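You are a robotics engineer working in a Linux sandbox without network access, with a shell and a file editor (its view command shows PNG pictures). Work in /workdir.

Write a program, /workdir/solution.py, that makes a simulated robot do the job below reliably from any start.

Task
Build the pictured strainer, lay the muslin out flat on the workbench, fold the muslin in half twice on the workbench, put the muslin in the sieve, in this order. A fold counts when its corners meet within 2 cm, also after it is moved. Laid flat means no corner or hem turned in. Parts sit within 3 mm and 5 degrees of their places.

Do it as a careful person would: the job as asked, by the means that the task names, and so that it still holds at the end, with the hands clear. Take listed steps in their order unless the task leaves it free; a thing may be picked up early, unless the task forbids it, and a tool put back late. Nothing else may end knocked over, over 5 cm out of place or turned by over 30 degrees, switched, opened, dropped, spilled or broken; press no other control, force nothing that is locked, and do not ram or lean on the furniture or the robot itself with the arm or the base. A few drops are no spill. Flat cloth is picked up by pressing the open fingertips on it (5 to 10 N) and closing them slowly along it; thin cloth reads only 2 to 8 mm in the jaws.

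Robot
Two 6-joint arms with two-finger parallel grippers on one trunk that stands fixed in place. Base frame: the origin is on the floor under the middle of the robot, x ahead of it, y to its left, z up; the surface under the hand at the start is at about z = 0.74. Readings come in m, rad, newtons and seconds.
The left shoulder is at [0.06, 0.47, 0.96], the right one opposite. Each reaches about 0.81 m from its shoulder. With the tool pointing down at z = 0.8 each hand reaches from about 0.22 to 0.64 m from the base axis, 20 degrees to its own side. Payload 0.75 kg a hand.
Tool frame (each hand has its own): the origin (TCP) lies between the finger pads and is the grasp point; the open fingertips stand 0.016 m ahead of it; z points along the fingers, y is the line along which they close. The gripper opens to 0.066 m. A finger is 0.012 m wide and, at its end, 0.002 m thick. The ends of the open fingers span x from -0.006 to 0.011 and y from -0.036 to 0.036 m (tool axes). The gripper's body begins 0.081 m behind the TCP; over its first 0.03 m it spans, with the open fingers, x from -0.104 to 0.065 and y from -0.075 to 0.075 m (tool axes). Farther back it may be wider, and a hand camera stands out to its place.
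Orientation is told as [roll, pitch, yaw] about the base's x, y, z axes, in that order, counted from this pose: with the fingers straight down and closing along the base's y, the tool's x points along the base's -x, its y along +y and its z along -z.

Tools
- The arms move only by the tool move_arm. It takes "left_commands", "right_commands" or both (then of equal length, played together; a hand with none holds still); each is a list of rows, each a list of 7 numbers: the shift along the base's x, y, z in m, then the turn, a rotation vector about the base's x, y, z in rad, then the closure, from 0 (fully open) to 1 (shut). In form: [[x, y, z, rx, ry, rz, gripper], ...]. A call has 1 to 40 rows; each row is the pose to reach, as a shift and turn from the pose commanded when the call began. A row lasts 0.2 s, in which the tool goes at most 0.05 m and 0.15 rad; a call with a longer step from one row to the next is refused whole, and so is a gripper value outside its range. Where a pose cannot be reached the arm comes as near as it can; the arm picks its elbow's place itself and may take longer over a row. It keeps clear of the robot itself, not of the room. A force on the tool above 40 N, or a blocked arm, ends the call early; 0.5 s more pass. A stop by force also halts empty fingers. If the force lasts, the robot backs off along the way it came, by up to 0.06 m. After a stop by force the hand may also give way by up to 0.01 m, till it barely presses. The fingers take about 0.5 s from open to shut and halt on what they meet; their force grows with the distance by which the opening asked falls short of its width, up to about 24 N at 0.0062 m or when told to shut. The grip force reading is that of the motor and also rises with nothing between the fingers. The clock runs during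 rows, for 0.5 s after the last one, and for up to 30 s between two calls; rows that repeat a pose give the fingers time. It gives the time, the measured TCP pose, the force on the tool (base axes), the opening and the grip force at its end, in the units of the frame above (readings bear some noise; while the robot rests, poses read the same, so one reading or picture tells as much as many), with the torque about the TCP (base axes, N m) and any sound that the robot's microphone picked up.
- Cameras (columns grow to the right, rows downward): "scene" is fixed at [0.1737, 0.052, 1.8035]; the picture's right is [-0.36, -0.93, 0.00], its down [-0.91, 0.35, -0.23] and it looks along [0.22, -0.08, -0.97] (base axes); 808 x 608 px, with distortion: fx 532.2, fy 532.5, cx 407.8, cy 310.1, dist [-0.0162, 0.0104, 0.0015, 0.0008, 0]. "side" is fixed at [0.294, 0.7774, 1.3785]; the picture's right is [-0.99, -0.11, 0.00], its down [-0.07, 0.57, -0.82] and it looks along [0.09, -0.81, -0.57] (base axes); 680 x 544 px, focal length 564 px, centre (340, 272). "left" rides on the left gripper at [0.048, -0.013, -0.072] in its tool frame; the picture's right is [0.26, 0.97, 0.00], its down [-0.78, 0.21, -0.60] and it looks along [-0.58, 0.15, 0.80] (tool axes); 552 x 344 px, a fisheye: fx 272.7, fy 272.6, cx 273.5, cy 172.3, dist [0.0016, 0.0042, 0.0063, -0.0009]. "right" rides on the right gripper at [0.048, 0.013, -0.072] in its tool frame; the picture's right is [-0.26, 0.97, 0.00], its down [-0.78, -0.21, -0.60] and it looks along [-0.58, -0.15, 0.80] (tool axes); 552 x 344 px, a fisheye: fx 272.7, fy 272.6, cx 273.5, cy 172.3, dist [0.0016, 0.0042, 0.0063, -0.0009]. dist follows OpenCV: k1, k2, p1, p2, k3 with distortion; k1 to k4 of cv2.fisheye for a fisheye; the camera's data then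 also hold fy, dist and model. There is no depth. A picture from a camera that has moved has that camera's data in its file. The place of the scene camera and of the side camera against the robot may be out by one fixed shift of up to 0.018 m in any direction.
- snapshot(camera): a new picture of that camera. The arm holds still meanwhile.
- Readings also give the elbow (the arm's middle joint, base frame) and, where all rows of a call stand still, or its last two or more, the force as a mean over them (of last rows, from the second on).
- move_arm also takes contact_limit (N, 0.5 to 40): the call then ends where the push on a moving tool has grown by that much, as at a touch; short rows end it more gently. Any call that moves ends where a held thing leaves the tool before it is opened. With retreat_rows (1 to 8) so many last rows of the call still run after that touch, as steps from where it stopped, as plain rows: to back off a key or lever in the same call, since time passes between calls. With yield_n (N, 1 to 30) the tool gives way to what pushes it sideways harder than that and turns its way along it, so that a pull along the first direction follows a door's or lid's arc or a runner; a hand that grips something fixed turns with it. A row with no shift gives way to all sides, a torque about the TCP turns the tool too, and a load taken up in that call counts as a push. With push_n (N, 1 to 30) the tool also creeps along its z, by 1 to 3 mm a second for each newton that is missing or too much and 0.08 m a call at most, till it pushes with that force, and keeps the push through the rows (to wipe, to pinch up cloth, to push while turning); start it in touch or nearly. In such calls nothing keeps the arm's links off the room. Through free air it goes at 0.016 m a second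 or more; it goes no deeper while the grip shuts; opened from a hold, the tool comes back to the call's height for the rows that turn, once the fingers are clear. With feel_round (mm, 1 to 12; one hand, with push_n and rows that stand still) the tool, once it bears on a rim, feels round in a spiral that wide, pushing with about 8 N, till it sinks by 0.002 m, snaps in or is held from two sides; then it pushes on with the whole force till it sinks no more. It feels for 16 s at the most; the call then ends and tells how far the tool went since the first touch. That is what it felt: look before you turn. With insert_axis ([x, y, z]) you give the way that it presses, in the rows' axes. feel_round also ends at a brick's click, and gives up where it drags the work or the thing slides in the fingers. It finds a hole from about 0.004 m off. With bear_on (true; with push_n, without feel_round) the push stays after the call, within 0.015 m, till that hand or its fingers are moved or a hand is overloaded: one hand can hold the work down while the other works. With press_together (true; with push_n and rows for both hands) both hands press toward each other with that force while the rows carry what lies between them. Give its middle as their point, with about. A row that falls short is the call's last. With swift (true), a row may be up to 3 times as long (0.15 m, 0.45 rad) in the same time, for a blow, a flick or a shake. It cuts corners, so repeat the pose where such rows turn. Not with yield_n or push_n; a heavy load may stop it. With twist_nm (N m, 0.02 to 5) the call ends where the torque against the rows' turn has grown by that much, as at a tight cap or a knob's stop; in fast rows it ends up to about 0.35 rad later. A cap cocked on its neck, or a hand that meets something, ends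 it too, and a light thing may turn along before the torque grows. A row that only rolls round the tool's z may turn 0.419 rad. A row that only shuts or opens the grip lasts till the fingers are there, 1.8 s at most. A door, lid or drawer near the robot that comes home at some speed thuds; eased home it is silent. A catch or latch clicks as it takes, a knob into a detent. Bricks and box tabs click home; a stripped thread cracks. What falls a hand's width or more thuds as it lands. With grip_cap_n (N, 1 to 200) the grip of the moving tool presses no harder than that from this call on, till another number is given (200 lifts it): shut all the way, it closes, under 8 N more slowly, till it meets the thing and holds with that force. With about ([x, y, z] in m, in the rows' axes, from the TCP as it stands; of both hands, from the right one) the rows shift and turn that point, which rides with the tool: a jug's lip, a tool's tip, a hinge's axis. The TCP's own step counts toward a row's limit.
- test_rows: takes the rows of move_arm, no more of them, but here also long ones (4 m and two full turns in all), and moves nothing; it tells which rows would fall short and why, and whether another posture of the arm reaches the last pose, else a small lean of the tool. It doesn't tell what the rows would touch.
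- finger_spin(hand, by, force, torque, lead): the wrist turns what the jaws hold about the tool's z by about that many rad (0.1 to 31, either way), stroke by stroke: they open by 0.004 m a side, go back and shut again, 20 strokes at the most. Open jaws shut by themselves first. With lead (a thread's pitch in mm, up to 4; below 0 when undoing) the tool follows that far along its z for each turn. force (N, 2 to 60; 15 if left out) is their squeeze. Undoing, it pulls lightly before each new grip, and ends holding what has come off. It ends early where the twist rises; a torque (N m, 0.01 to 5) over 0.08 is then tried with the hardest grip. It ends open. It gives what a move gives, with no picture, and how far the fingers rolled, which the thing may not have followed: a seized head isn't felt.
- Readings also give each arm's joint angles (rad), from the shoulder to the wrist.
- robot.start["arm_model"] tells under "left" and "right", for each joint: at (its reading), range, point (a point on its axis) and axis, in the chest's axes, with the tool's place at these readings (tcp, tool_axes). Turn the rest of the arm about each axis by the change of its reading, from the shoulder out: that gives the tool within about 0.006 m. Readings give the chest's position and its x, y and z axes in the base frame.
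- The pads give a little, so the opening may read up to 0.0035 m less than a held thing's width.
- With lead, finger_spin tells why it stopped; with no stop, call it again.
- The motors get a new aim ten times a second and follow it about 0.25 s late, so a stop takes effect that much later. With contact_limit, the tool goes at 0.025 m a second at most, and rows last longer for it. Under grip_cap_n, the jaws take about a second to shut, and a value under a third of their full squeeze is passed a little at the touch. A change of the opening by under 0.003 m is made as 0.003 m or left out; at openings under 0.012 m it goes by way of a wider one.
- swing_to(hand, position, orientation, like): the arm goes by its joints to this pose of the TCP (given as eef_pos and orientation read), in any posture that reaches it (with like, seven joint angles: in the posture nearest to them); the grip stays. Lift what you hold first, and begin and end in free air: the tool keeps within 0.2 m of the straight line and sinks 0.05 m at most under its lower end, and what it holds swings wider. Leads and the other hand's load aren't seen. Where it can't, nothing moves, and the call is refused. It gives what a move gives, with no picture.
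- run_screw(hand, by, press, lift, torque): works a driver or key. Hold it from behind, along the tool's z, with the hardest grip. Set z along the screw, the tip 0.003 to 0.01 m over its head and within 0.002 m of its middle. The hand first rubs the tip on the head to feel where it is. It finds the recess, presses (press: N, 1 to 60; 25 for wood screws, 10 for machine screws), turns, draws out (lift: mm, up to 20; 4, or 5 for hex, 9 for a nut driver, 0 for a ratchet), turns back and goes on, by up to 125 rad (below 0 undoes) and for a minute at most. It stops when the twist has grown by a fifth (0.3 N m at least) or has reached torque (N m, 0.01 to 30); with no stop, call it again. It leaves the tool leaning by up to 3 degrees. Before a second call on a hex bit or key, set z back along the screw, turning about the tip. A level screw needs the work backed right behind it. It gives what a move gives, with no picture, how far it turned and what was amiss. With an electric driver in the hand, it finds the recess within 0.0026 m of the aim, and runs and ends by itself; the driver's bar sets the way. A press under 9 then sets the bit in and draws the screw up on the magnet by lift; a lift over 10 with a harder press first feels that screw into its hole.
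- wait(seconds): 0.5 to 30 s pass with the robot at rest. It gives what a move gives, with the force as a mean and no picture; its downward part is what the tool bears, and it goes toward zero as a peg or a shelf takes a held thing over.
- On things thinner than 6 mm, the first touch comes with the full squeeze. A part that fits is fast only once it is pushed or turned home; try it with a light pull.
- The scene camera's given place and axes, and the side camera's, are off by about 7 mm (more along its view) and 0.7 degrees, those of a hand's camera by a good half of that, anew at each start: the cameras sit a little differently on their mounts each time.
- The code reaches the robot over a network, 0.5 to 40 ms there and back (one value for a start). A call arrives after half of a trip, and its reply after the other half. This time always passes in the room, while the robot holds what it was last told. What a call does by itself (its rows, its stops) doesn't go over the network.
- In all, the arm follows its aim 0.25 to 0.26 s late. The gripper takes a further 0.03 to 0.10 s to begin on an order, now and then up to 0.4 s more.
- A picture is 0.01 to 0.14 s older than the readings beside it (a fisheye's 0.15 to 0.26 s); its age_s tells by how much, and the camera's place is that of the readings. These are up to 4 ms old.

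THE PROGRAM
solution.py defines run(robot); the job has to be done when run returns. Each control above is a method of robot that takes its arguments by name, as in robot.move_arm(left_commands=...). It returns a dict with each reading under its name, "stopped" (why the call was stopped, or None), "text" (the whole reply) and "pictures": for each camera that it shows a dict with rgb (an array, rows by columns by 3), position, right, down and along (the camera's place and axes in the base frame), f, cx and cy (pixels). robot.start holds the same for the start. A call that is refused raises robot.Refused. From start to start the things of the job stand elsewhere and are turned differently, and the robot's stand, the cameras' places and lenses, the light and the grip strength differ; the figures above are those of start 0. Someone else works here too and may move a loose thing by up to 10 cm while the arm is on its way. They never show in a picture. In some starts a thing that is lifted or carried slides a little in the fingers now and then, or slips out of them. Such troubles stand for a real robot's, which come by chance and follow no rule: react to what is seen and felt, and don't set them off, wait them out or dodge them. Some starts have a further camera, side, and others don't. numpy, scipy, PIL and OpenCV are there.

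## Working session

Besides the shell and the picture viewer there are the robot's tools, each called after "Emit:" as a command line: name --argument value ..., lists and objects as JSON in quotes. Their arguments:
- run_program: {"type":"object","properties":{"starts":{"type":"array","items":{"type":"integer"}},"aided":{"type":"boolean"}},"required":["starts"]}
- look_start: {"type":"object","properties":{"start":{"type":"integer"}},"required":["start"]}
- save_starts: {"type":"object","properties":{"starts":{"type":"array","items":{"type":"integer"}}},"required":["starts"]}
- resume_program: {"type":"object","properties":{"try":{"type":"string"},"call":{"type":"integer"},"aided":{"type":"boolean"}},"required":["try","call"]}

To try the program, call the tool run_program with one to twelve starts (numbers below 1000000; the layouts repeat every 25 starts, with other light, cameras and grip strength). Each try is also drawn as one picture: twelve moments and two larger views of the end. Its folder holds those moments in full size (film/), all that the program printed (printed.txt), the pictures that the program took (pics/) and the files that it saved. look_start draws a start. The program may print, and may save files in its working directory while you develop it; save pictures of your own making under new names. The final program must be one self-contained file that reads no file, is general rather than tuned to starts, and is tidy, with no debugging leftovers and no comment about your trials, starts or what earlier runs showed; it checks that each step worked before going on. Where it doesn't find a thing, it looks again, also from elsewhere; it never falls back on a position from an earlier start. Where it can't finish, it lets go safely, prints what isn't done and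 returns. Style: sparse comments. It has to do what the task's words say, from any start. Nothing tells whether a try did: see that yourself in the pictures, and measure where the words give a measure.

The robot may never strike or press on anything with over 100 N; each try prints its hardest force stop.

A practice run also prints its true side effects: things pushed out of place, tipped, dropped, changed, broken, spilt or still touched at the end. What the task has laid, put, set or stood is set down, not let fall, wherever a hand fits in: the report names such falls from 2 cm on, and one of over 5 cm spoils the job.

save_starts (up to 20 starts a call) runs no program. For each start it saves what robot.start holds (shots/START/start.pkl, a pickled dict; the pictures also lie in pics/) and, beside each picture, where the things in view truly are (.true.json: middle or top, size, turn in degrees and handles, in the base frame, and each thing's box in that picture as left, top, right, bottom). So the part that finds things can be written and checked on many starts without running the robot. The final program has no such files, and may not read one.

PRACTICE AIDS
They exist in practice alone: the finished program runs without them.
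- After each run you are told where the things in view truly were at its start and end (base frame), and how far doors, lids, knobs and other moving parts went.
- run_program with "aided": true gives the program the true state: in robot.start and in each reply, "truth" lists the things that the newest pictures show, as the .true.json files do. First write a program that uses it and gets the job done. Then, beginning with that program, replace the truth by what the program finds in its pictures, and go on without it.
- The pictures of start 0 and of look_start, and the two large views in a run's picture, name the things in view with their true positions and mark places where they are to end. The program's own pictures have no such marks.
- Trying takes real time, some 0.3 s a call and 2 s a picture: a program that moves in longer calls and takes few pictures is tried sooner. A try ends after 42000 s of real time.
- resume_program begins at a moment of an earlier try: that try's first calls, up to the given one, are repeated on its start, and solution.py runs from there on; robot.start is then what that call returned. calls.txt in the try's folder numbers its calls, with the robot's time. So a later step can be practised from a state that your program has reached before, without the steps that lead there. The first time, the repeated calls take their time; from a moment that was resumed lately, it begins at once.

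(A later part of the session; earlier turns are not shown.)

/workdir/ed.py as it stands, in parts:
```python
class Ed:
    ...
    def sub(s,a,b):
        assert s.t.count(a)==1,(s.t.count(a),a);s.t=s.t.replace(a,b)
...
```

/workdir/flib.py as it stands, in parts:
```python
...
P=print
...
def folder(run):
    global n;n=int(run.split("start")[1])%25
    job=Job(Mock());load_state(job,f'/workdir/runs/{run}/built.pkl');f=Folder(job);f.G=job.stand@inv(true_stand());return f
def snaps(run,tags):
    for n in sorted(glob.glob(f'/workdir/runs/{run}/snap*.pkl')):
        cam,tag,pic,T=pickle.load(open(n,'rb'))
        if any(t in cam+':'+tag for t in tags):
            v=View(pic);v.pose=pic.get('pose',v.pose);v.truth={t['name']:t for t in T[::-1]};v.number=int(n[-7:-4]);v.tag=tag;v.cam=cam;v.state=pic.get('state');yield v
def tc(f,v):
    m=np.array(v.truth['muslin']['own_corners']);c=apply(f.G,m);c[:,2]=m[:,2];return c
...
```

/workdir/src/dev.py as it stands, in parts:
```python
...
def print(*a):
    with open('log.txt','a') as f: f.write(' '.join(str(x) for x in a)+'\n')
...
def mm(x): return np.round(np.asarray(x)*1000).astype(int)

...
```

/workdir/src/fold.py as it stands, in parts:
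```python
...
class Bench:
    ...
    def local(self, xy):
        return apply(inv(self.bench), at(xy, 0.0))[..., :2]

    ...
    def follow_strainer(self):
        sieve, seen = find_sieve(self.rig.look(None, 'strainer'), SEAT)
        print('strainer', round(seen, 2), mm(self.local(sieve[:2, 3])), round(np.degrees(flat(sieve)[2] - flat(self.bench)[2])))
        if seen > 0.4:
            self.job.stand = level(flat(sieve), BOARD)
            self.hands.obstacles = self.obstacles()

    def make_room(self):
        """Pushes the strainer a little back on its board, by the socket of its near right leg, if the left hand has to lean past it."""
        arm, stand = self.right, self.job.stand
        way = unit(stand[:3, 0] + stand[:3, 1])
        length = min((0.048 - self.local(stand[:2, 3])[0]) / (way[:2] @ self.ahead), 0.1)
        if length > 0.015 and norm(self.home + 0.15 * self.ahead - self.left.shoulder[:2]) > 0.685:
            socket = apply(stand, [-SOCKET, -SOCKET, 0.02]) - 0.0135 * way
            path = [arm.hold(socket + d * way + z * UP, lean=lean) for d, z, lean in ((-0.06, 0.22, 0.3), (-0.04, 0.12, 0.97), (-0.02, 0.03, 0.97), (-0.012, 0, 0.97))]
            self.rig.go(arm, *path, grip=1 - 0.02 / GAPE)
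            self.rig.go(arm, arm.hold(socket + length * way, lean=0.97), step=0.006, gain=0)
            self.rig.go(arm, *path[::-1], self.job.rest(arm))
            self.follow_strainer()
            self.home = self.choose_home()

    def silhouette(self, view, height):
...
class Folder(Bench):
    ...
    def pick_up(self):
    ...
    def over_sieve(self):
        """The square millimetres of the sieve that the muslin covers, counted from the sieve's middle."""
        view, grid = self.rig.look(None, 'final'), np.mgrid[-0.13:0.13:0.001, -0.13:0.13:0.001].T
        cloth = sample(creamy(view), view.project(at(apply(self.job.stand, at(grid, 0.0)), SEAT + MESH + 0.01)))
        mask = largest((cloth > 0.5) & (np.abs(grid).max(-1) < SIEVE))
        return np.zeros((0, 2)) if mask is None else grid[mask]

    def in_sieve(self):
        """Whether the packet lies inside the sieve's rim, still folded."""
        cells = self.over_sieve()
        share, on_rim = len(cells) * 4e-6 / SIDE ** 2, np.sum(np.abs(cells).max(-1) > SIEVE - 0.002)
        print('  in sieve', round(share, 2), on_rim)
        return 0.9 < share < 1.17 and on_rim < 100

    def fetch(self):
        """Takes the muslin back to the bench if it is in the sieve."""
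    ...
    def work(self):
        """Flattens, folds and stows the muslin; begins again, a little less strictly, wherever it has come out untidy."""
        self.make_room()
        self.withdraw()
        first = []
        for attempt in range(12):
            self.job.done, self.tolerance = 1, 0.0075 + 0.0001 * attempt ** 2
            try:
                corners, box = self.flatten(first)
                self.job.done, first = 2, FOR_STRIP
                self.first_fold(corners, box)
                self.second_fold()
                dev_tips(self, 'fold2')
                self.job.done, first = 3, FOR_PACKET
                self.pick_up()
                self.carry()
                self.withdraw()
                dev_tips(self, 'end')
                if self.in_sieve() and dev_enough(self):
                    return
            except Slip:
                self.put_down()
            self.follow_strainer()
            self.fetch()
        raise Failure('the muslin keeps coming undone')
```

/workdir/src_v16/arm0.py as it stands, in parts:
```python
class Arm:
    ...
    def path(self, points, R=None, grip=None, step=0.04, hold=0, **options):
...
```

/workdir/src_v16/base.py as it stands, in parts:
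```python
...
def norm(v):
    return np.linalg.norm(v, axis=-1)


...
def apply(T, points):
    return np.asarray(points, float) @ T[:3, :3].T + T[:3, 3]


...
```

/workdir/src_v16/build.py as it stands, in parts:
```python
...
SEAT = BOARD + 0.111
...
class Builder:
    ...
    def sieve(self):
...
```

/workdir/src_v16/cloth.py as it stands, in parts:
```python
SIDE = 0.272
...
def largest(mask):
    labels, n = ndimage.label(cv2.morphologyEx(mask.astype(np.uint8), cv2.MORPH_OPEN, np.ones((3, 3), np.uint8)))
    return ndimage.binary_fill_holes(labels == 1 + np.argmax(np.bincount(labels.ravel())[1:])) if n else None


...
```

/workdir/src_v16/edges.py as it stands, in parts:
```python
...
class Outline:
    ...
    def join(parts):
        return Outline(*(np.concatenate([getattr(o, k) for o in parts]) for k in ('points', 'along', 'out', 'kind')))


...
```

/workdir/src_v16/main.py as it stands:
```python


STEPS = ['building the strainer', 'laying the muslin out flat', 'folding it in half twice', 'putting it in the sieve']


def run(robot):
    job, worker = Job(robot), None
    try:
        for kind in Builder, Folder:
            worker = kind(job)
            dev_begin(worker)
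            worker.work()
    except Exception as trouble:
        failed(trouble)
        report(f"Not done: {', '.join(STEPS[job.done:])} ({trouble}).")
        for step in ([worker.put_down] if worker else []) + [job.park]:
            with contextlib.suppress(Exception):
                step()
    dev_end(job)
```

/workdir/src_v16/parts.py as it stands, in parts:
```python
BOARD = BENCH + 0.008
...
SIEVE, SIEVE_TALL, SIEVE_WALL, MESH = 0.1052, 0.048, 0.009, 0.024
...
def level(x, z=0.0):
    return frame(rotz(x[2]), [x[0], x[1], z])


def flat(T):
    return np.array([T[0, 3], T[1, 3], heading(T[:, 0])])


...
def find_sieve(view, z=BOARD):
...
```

View /workdir/v/a.png

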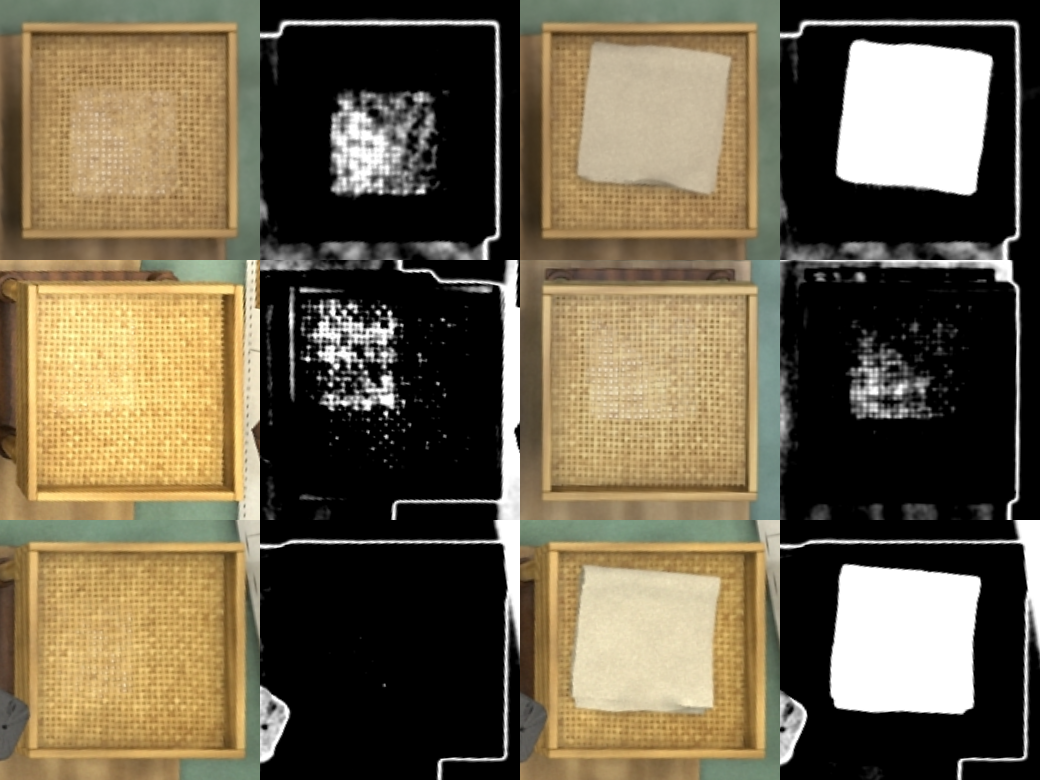

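```bash
cd /workdir && python3 - <<'EOF'
from ed import *
with Ed('fold.py') as e:
    e.sub('largest((cloth > 0.5) & (np.abs(grid)','largest((cloth > 0.97) & (np.abs(grid)')
EOF
./mk.sh src/dev.py src/main.py && cat > t101.py <<'EOF'
from flib import *
import glob
out=[]
for d in sorted(glob.glob('/workdir/runs/07[78]_start*')+glob.glob('/workdir/runs/083_start*')):
    r=os.path.basename(d)
    try: f=folder(r)
    except Exception as e: continue
    vs=[v for v in snaps(r,['state','folded','jut']) if v.cam=='scene']
    row=[]
    for v in vs[:1]+vs[-1:]:
        f.rig.look=lambda *a,v=v:v
        sv,seen=find_sieve(v,SEAT);f.job.stand=level(flat(sv),BOARD)
        t=v.truth.get('sieve',{}).get('centre')
        row.append(f"{len(f.over_sieve())} {seen:.2f} {mm(apply(f.G,np.array(t))[:2]-sv[:2,3]) if t else ''}")
    for v in snaps(r,['final']):
        f.rig.look=lambda *a,v=v:v;c=f.over_sieve();t=tc(f,v);row.append(f"F {len(c)*4e-6/SIDE**2:.2f} {np.sum(np.abs(c).max(-1)>SIEVE-.002)} gap {mm(norm(t[:,None]-t).max())}")
    P(r[:3],r[9:],' | '.join(row))
EOF
python3 t101.py
```

```text
077 50 0 0.81 [-1 -1] | 0 0.81 [-1 -1]
077 51 0 0.64 [ 0 -6] | 0 0.64 [ 0 -6] | F 1.07 212 gap 262
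077 52 0 0.79 [0 0] | 0 0.79 [0 0] | F 1.01 0 gap 15
077 54 0 0.69 [ 0 -1] | 0 0.68 [ 0 -1] | F 0.67 0 gap 56
077 56 0 0.64 [ 0 -1] | 0 0.66 [0 0] | F 1.13 0 gap 46
077 57 0 0.74 [ 1 -2] | 0 0.75 [ 1 -2] | F 1.01 0 gap 19
077 59 88 0.73 [-1  0] | 84 0.72 [-1  0]
077 60 104 0.77 [-1  0] | 179 0.78 [-1  0] | F 1.05 0 gap 23
077 62 0 0.73 [0 2] | 0 0.73 [0 2] | F 1.01 0 gap 10
077 63 0 0.70 [-1  2] | 0 0.70 [-1  2]
077 65 0 0.62 [-1 -2] | 0 0.67 [ 0 -2]
077 66 0 0.52 [1 0] | 0 0.53 [1 0] | F 0.92 198 gap 190
078 100 0 0.65 [ 0 -2] | 0 0.60 [-1 -1] | F 1.05 0 gap 16
078 101 0 0.62 [-1  2] | 0 0.62 [-1  2] | F 1.00 0 gap 61
078 103 0 0.57 [ 2 -1] | 0 0.56 [ 2 -1] | F 1.00 0 gap 16
078 104 0 0.64 [0 0] | 0 0.65 [0 0]
078 106 0 0.70 [ 1 -2] | 0 0.71 [ 1 -2] | F 1.03 0 gap 20
078 109 0 0.69 [-1 -1] | 0 0.69 [-1 -1] | F 1.02 0 gap 13
078 113 0 0.73 [-1  1] | 0 0.76 [-1  1] | F 1.02 0 gap 12
078 115 0 0.78 [0 0] | 0 0.75 [0 0] | F 0.98 0 gap 11
078 116 0 0.79 [-1  0] | 0 0.78 [-1  0]
078 119 0 0.82 [-1  1] | 0 0.82 [-1  1] | F 0.99 0 gap 24
078 120 0 0.72 [0 2] | 0 0.73 [0 2] | F 1.02 0 gap 26
078 122 0 0.55 [0 0] | 0 0.54 [-1  0]
083 127 0 0.63 [ 0 -1] | 0 0.62 [1 0] | F 0.99 0 gap 15
083 130 12 0.72 [-1 -1] | 22 0.69 [ 2 -1]
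083 132 0 0.65 [-2 -2] | 0 0.64 [-2 -2]
083 133 0 0.70 [-1 -1] | 0 0.71 [-1 -1] | F 1.01 0 gap 22
083 135 0 0.66 [ 0 -1] | 0 0.64 [ 0 -1]
083 136 0 0.74 [0 1] | 0 0.75 [0 1]
083 137 0 0.88 [-1  2] | 0 0.87 [-1  2]
083 139 0 0.66 [0 2] | 0 0.66 [0 2] | F 1.02 0 gap 33
083 142 0 0.71 [5 0] | 0 0.72 [5 0] | F 1.16 198 gap 193
083 143 0 0.60 [3 1] | 0 0.58 [2 1]
083 146 0 0.59 [-1  1] | 0 0.62 [-1  1] | F 1.04 0 gap 12
083 148 0 0.70 [2 2] | 0 0.70 [2 2] | F 1.04 0 gap 14
```

```bash
cd /workdir && python3 - <<'EOF'
from ed import *
with Ed('fold.py') as e:
    e.sub('return 0.9 < share < 1.17 and on_rim < 100','return 0.92 < share < 1.1 and on_rim < 80')
    e.sub('''            self.follow_strainer()
            self.fetch()
''','''            self.fetch()
            self.follow_strainer()
''')
    e.sub('''                self.pick_up()
''','''                self.follow_strainer()
                self.pick_up()
''')
    e.sub('if seen > 0.4:','if seen > 0.45:')
    e.sub('''        print('strainer', round(seen, 2), mm(self.local(sieve[:2, 3])), round(np.degrees(flat(sieve)[2] - flat(self.bench)[2])))
''','')
EOF
./mk.sh src/dev.py src/main.py; python3 strip.py /tmp/x.py; grep -n "\bE\b\|ground\|hides\|optimize\|\bpress\b\|settle\|def wait\|swift\|\.body\b\|def body" /tmp/x.py | cut -c1-200; awk 'length>160{print FNR": "length}' /tmp/x.py; cat src/arm.py
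```

```text
lines 2594 unused ['E', 'ground', 'hides', 'optimize', 'press', 'settle']
undefined []
long 6
8:from scipy import ndimage, optimize
133:    def ground(self, pixels, z):
505:    def body(self, q):
514:    def hides(self, eye, points, q=None):
515:        """Which points the arm hides from an eye."""
516:        balls, radii = self.body(self.q + self.errors if q is None else q)
553:    def send(self, rows, dogged=False, swift=False):
560:                n = int(np.ceil(max(max(d / 0.049, w / 0.147, 1e-3) for d, w in steps) / (3 if swift else 1)))
567:            reply = self.take(self.robot.move_arm(**commands, **({'swift': True} if swift else {})))
596:    def press(self, goals, newtons, rows=3):
627:    def settle(self, goals, within=0.001, tries=3):
640:    def wait(self, seconds):
911:    leg = settle_on(view, edges()[0].moved(inv(mid)), leg @ mid, sigma, grid, hidden, (5, 3, 2))[0] @ inv(mid)
919:    T, seen = settle_on(view, Outline.join(edges()).moved(inv(mid)), leg @ mid, [0.002] * 3 + [0.02, 0.02, 1e-4], [FIXED] * 6, hidden, (3, 2))
936:def settle_on(view, outline, T, sigma, grid, hidden=None, reaches=(4, 3, 2)):
1421:        ring, seen = settle_on(view, RING, frame(np.eye(3), floor), [0.003] * 2 + [1e-5] * 4, [(span, 0.0005)] * 2 + [FIXED] * 4, hidden, (3, 2))
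1430:        rough, share = settle_on(view, both, self.job.stand @ pivot, [0.01, 0.01, 0.0005, 0.003, 0.003, 0.05], grid, self.behind_legs(view, hidden))
1624:        return settle_on(view, sieve_outline(apply(inv(T), view.eye)), T, sigma, grid, hidden, (6, 4, 3, 2))
1679:        E = inv(seat) @ sieve
1783:    """Where the fingertips press, counted from the hem inward; how much lower the outer one stands; the force;
1926:        """The muslin from the scene camera, or from the right hand's if something hides a part of it."""
1975:        """T shifted to where the inner finger is to press near a corner, and the closing line into the cloth."""
1884: 169
1912: 167
1930: 163
2001: 163
2055: 171
2177: 164


HAND = 0.2
UPPER, FORE, KINK = np.hypot(0.06, 0.3), 0.3, np.arctan2(0.06, 0.3)
LOW = np.array([-2.9, -1.7, 0.45, -2.9, -1.7, -2.9])
HIGH = np.array([2.9, 1.19, 2.95, 2.9, 2.1, 2.9])
STICTION = np.array([3.0, 18.0, 7.0, 1.0, 4.0, 3.5]) * 1e-3
STIFFNESS = np.array([60.0, 150.0, 330.0, 30.0, 60.0, 30.0])
PAD = np.array([0.0025, 0.0, 0.0])


def spin(axis, a):
    c, s = np.cos(a), np.sin(a)
    return np.array([[c, 0, s], [0, 1, 0], [-s, 0, c]] if axis == 1 else [[c, -s, 0], [s, c, 0], [0, 0, 1]])


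def between(A, B, t):
    return frame(rot(t * rotvec(B[:3, :3] @ A[:3, :3].T)) @ A[:3, :3], A[:3, 3] + t * (B[:3, 3] - A[:3, 3]))


def apart(A, B):
    return norm(B[:3, 3] - A[:3, 3]), norm(rotvec(B[:3, :3] @ A[:3, :3].T))


def shifted(T, d):
    return frame(T[:3, :3], T[:3, 3] + d)


class Arm:
    """One arm's kinematics and state. Poses are those of the pads' middle, with the joints' errors taken out."""

    def __init__(self, name, start):
        self.name, self.side = name, 1 if name == 'left' else -1
        self.shoulder = np.array(start['arm_model'][name]['point'][1]) + start['chest position']
        self.errors = np.zeros(6)
        self.read(start)
        self.aim, self.synced = self.told, False
        self.bias, self.stiction, self.drag = np.array([0, 0.005, 0.002, 0, 0.001, 0]), STICTION.copy(), np.zeros(6)
        self.grip = float(np.clip(1 - self.width / GAPE, 0, 1))
        self.mount = self.nominal = inv(self.pose) @ View(start['pictures'][name]).pose

    def read(self, reply):
        n, s = self.name, -self.side
        self.told = told = frame(Rotation.from_euler('xyz', reply[n + '_orientation']).as_matrix() @ DOWN, reply[n + '_eef_pos'])
        joints = np.array(reply[n + '_joint angles'])[[0, 1, 3, 4, 5, 6]] * [s, 1, 1, s, 1, s]
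        self.q = self.ik(shifted(told, told[:3, :3] @ PAD), joints)
        if np.abs(self.q - joints).max() > 0.02:
            self.q = joints
        self.force = np.array(reply[n + '_force'])
        self.width = reply[n + '_width']

    def chain(self, q):
        """Shoulder, elbow and wrist points, and the tool's pose."""
        R = spin(2, q[0]) @ spin(1, q[1])
        elbow = self.shoulder + R @ [0.06, 0.0, 0.3]
        R = R @ spin(1, q[2])
        wrist = elbow + FORE * R[:, 2]
        R = R @ spin(2, q[3]) @ spin(1, q[4]) @ spin(2, q[5])
        return np.array([self.shoulder, elbow, wrist]), frame(R, wrist + R @ (PAD + [0, 0, HAND]))

    def fk(self, q):
        return self.chain(q)[1]

    def ik(self, T, near=None):
        near, most = (np.zeros(6), 2.3) if near is None else (near, np.pi / 2)
        w = apply(T, -PAD - [0, 0, HAND]) - self.shoulder
        bend = np.arccos(np.clip((w @ w - UPPER ** 2 - FORE ** 2) / (2 * UPPER * FORE), -1, 1))
        lift = np.arctan2(np.hypot(w[0], w[1]), w[2]) - np.arctan2(FORE * np.sin(bend), UPPER + FORE * np.cos(bend))
        M = (spin(2, heading(w)) @ spin(1, lift + bend)).T @ T[:3, :3]
        pitch, roll = np.arccos(np.clip(M[2, 2], -1, 1)), np.arctan2(M[1, 2], M[0, 2])
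        if abs(wrap(roll - near[3])) > most:
            pitch, roll = -pitch, roll + np.pi
        roll = near[3] + wrap(roll - near[3])
        twist = heading(((spin(2, roll) @ spin(1, pitch)).T @ M)[:, 0])
        return np.array([heading(w), lift - KINK, bend + KINK, roll, pitch, near[5] + wrap(twist - near[5])])

    def reaches(self, T, margin=0.0):
        q = self.ik(T) - self.errors
        return bool(np.all(q > LOW + margin) and np.all(q < HIGH - margin) and (q[4] > 0.3 or abs(np.sin(q[3]) * np.sin(q[4])) < 0.04))

    def awkward(self, R, p):
        """A cost for each of many poses: infinite out of range, and growing as the wrist straightens out of the arm's plane."""
        w = p - R @ (PAD + [0, 0, HAND]) - self.shoulder
        bend = np.arccos(np.clip((norm(w) ** 2 - UPPER ** 2 - FORE ** 2) / (2 * UPPER * FORE), -1, 1))
        lift = np.arctan2(norm(w[:, :2]), w[:, 2]) - np.arctan2(FORE * np.sin(bend), UPPER + FORE * np.cos(bend))
        out = at(unit(w[:, :2]), 0.0)
        forearm = np.sin(lift + bend)[:, None] * out + np.cos(lift + bend)[:, None] * UP
        across = np.cross(UP, out)
        aside, under, along = (np.sum(R[:, :, 2] * axis, -1) for axis in (across, np.cross(across, forearm), forearm))
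        pitch, roll = np.arccos(np.clip(along, -1, 1)), np.abs(np.arctan2(aside, under))
        least = np.select([np.abs(aside) < 0.012, roll < 1.9], [0.1, 0.38], np.inf)
        fine = (lift - KINK - self.errors[1] < HIGH[1]) & (least < pitch) & (pitch < HIGH[4] - 0.1)
        return np.where(fine, np.maximum(0.6 - pitch, 0) + 0.3 * np.maximum(roll - 0.8, 0), np.inf)

    @property
    def pose(self):
        return self.fk(self.q + self.errors)

    @property
    def p(self):
        return self.pose[:3, 3]

    @property
    def tip(self):
        return apply(self.pose, [0, 0, TIP])

    def sag(self, q):
        """How far the command must lead the joints against gravity."""
        joints, T = self.chain(q)
        out = np.hypot(*(np.vstack([joints, T[:3, 3]]) - self.shoulder)[:, :2].T)
        hand = 0.65 * out[2] + 0.35 * out[3]
        return -np.array([0, 0.032 * out[1] + 0.013 * out[2] + 0.04 * hand, 0.006 * out[2] + 0.018 * hand - 0.024 * out[1], 0, 0, 0])

    def strain(self, q, force):
        """How far the command must lead the joints for the hand to push with a force."""
        torque = np.array([(self.fk(q + d) - self.fk(q))[:3, 3] @ force for d in np.eye(6) * 1e-6]) / 1e-6
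        return torque / STIFFNESS

    def guess_aim(self, stuck, beyond=0.0):
        """After a stop or a row that fell short, the commanded pose can only be guessed from the joints."""
        C = self.fk(self.q + self.sag(self.q) + self.bias + stuck * self.stiction * self.drag)
        self.aim, self.synced = shifted(C, beyond * unit(C[:3, 3] - self.shoulder) - C[:3, :3] @ PAD), False

    def commands(self, poses, forces=None):
        """What to command so that the hand passes through these poses; also the joints' last goals and directions."""
        q, drag, out = self.q, np.zeros(6), []
        lead = self.ik(shifted(self.aim, self.aim[:3, :3] @ PAD), q) - q - self.sag(q) - self.bias
        lead = np.clip(lead, -self.stiction, self.stiction)
        for k, T in enumerate(poses):
            goal = self.ik(T, q + self.errors) - self.errors
            ahead = goal if forces is None else self.ik(shifted(T, 0.002 * unit(forces[k] - 1e-6 * UP)), q + self.errors) - self.errors
            drag, q = np.where(np.abs(ahead - q) > 0.001, np.sign(ahead - q), drag), np.where(np.abs(goal - q) > 0.001, goal, q)
            c = q + self.sag(q) + self.bias + np.where(drag == 0, lead, self.stiction * drag)
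            C = self.fk(c if forces is None else c + self.strain(q, forces[k]))
            out.append(shifted(C, -C[:3, :3] @ PAD))
        return out, q, drag

    def row(self, T, grip):
        return np.r_[(T - self.aim)[:3, 3], rotvec(T[:3, :3] @ self.aim[:3, :3].T), grip].tolist()

    def learn(self, start, goal, drag, gain):
        """Updates the friction model from where the joints came to rest in free air."""
        miss = gain * np.clip(goal - self.q, -0.6 * STICTION - 0.002, 0.6 * STICTION + 0.002) * (drag != 0)
        turned = (drag * self.drag < 0) * np.where(np.abs(goal - start) < 0.06, 0.5, 0.3)
        self.stiction = np.clip(self.stiction + turned * drag * miss, 0.4 * STICTION, 1.7 * STICTION)
        self.bias = np.clip(self.bias + (1 - turned) * miss, -0.01 - STICTION, 0.01 + STICTION)

    def bearing(self, p):
        return heading(np.asarray(p)[:2] - self.shoulder[:2])

    def hold(self, tip, yaw=None, lean=0.0, most=1.3):
        """Pose with the fingertips at a point and the closing line level, leaning out no more than the reach needs."""
        yaw = self.bearing(tip) if yaw is None else yaw
        out = 1.0 if abs(wrap(yaw - self.bearing(tip))) <= np.pi / 2 else -1.0
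        for a in np.arange(lean, max(most, lean) + 0.001, 0.03):
            R = spin(2, yaw) @ spin(1, -out * a) @ DOWN
            T = frame(R, tip - TIP * R[:, 2])
            if self.reaches(T):
                break
        return T

    def body(self, q):
        """Balls that cover the arm and hand: middles and radii."""
        joints, T = self.chain(q)
        t = np.linspace(0, 1, 7)[:, None]
        hand = [[0, 0, 0], [0, 0, -0.05], [0, 0, -0.1], [0, 0, -0.15], [-0.08, 0, -0.1], [0.05, 0, -0.085],
                [0, 0.055, -0.1], [0, -0.055, -0.1]]
        balls = np.vstack([joints[0] + t * (joints[1] - joints[0]), joints[1] + t * (joints[2] - joints[1]), apply(T, hand)])
        return balls, np.array([0.06] * 7 + [0.045] * 7 + [0.02, 0.04, 0.055, 0.05, 0.04, 0.025, 0.03, 0.03])

    def hides(self, eye, points, q=None):
        """Which points the arm hides from an eye."""
        balls, radii = self.body(self.q + self.errors if q is None else q)
        ray = np.asarray(points) - eye
        t = np.clip((balls - eye) @ ray.T / np.sum(ray * ray, -1), 0, 1)
        return np.any(norm(eye + t[..., None] * ray - balls[:, None]) < radii[:, None], 0)


class Rig:
    """Moves the arms and takes pictures."""

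    def __init__(self, robot):
        self.robot = robot
        self.left, self.right = self.arms = Arm('left', robot.start), Arm('right', robot.start)
        self.scene_pose, self.halted = None, False

    def other(self, arm):
        return self.left if arm is self.right else self.right

    def take(self, reply):
        for arm in self.arms:
            arm.read(reply)
        return reply

    def play(self, plans, grips=None, forces=None, gain=0.8, **options):
        """Plays one pose a row for each arm in plans; grips and forces give its closures and pushes by row."""
        grips, forces = grips or {}, forces or {}
        aims = {arm: arm.commands(poses, forces.get(arm)) for arm, poses in plans.items()}
        starts = {arm: arm.q for arm in plans}
        reply = self.send({arm: list(zip(aims[arm][0], grips.get(arm, [arm.grip] * len(plans[arm])))) for arm in plans}, **options)
        for arm, (_, goal, drag) in aims.items():
            free = gain and arm not in forces and not self.halted
            if free and arm.synced:
                arm.learn(starts[arm], goal, drag, gain)
            arm.drag = np.where(drag == 0, arm.drag, drag)
            if free and not arm.synced and np.all(drag[:3] != 0):
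                arm.guess_aim(1.0)
        return reply

    def send(self, rows, dogged=False, swift=False):
        """Commands rows of pose and closure. It goes on after a row that falls short, and when dogged after a stop too."""
        done, count, stops, overreach = 0, len(next(iter(rows.values()))), 0, 0.0
        while done < count:
            part, owners = {arm: [(arm.aim, arm.grip)] for arm in rows}, []
            for i in range(done, count):
                steps = [apart(part[arm][-1][0], rows[arm][i][0]) for arm in rows]
                n = int(np.ceil(max(max(d / 0.049, w / 0.147, 1e-3) for d, w in steps) / (3 if swift else 1)))
                if len(owners) + n > 40:
                    break
                for arm, way in part.items():
                    way += [(between(way[-1][0], rows[arm][i][0], j / n), rows[arm][i][1]) for j in range(1, n + 1)]
                owners += [i] * n
            commands = {arm.name + '_commands': [arm.row(*row) for row in way[1:]] for arm, way in part.items()}
            reply = self.take(self.robot.move_arm(**commands, **({'swift': True} if swift else {})))
            short = [arm for arm in rows if arm.name + ' hand out of reach' in reply['text']]
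            self.halted = bool(reply['stopped'] or short)
            row = self.halted and re.search(r'row (\d+)', reply['stopped'] or reply['text'].split('out of reach')[1])
            last = min(int(row[1]), len(owners)) if row else len(owners)
            for arm, way in part.items():
                arm.aim, arm.grip = way[last]
                if reply['stopped'] or arm in short:
                    arm.guess_aim(0.0 if reply['stopped'] else 0.5, overreach)
            done, stops = owners[last - 1] + 1, stops + bool(reply['stopped'])
            overreach = min(overreach + 0.004 * ('is stretched' in reply['text']), 0.012)
            if stops > 8 * dogged:
                break
        return reply

    def allows(self, arm, poses):
        """Whether the robot would follow these poses, which it doesn't where it comes too near itself."""
        rows = [arm.row(T, arm.grip) for T in arm.commands(poses)[0]]
        return 'would fall short' not in self.robot.test_rows(**{arm.name + '_commands': rows})['text']

    def swing(self, arm, T):
        """Goes to a pose by an absolute command, so that the commanded pose is known again."""
        aim = arm.commands([T])[0][0]
        q = arm.ik(T) * [-arm.side, 1, 1, -arm.side, 1, -arm.side]
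        angles = Rotation.from_matrix(aim[:3, :3] @ DOWN).as_euler('xyz')
        self.take(self.robot.swing_to(hand=arm.name, position=aim[:3, 3].tolist(), orientation=angles.tolist(),
                                      like=np.insert(q, 2, 0.0).tolist()))
        arm.aim, arm.synced = aim, True

    def press(self, goals, newtons, rows=3):
        """Pushes straight down with hands that bear on something at about these poses."""
        forces = -UP * np.linspace(0, newtons, rows + 1)[1:, None]
        return self.play({arm: [T] * rows for arm, T in goals.items()}, forces={arm: forces for arm in goals})

    def move(self, paths, step=0.04, grip=None, rest=0, **options):
        """Leads each arm in paths through its poses; the arms pass them together and ease into the last."""
        paths = {arm: [arm.pose, *poses] for arm, poses in paths.items()}
        count = len(next(iter(paths.values())))
        spans = [max(max(d / step, w / max(0.125, 3 * step - 0.02), 1e-6) for d, w in (apart(*p[i:i + 2]) for p in paths.values()))
                 for i in range(count - 1)]
        marks = np.r_[0, np.cumsum(spans)]
        ease = [e for e in (0.5, 0.12) if e < 0.7 * marks[-1] and e * step > 0.002]
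        top = marks[-1] - (ease[0] if ease else 0)
        times = [*np.linspace(0, top, int(np.ceil(top)) + 1)[1:], *(marks[-1] - np.array([*ease[1:], 0] if ease else []))]
        times += [marks[-1]] * rest
        index = np.clip(np.searchsorted(marks, times) - 1, 0, count - 2)
        plans = {arm: [between(p[i], p[i + 1], (t - marks[i]) / spans[i]) for i, t in zip(index, times)]
                 for arm, p in paths.items()}
        return self.play(plans, None if grip is None else {arm: [grip] * len(times) for arm in plans}, **options)

    def go(self, arm, *poses, **options):
        return self.move({arm: poses}, **options)

    def ease_down(self, arm, goal):
        """Comes down to a pose so that every joint arrives turning as it would on the further way down."""
        q = arm.ik(goal, arm.q)
        turn = arm.ik(shifted(goal, -0.012 * UP), q) - q
        turn += np.where(turn < -1e-4, -0.007, 0.007)
        return self.play({arm: [arm.fk(q - turn * t) for t in (1, 1, 1, 0.8, 0.6, 0.4, 0.25, 0.13, 0.05, 0)]}, gain=0.55)

    def settle(self, goals, within=0.001, tries=3):
        """Corrects what is left between the hands and their goals."""
        for _ in range(tries):
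            off = {arm: [T] for arm, T in goals.items() if apart(arm.pose, T)[0] > within or apart(arm.pose, T)[1] > 12 * within}
            if not off:
                break
            self.move(off)

    def jaws(self, widths, rows=1, **options):
        """Opens or shuts hands to these widths, evenly over so many rows."""
        ramps = {arm: np.linspace(arm.grip, np.clip(1 - w / GAPE, 0, 1), rows + 1)[1:] for arm, w in widths.items()}
        return self.send({arm: [(arm.aim, g) for g in ramp] for arm, ramp in ramps.items()}, **options)

    def wait(self, seconds):
        return self.take(self.robot.wait(seconds=seconds))

    def look(self, arm=None):
        """A picture from a hand's camera or the scene camera, with the camera's calibrated pose."""
        name = arm.name if arm else 'scene'
        view = View(self.robot.snapshot(camera=name)['pictures'][name])
        if arm:
            view.pose = arm.pose @ arm.mount
        elif self.scene_pose is not None:
            view.pose = self.scene_pose
        return view
```

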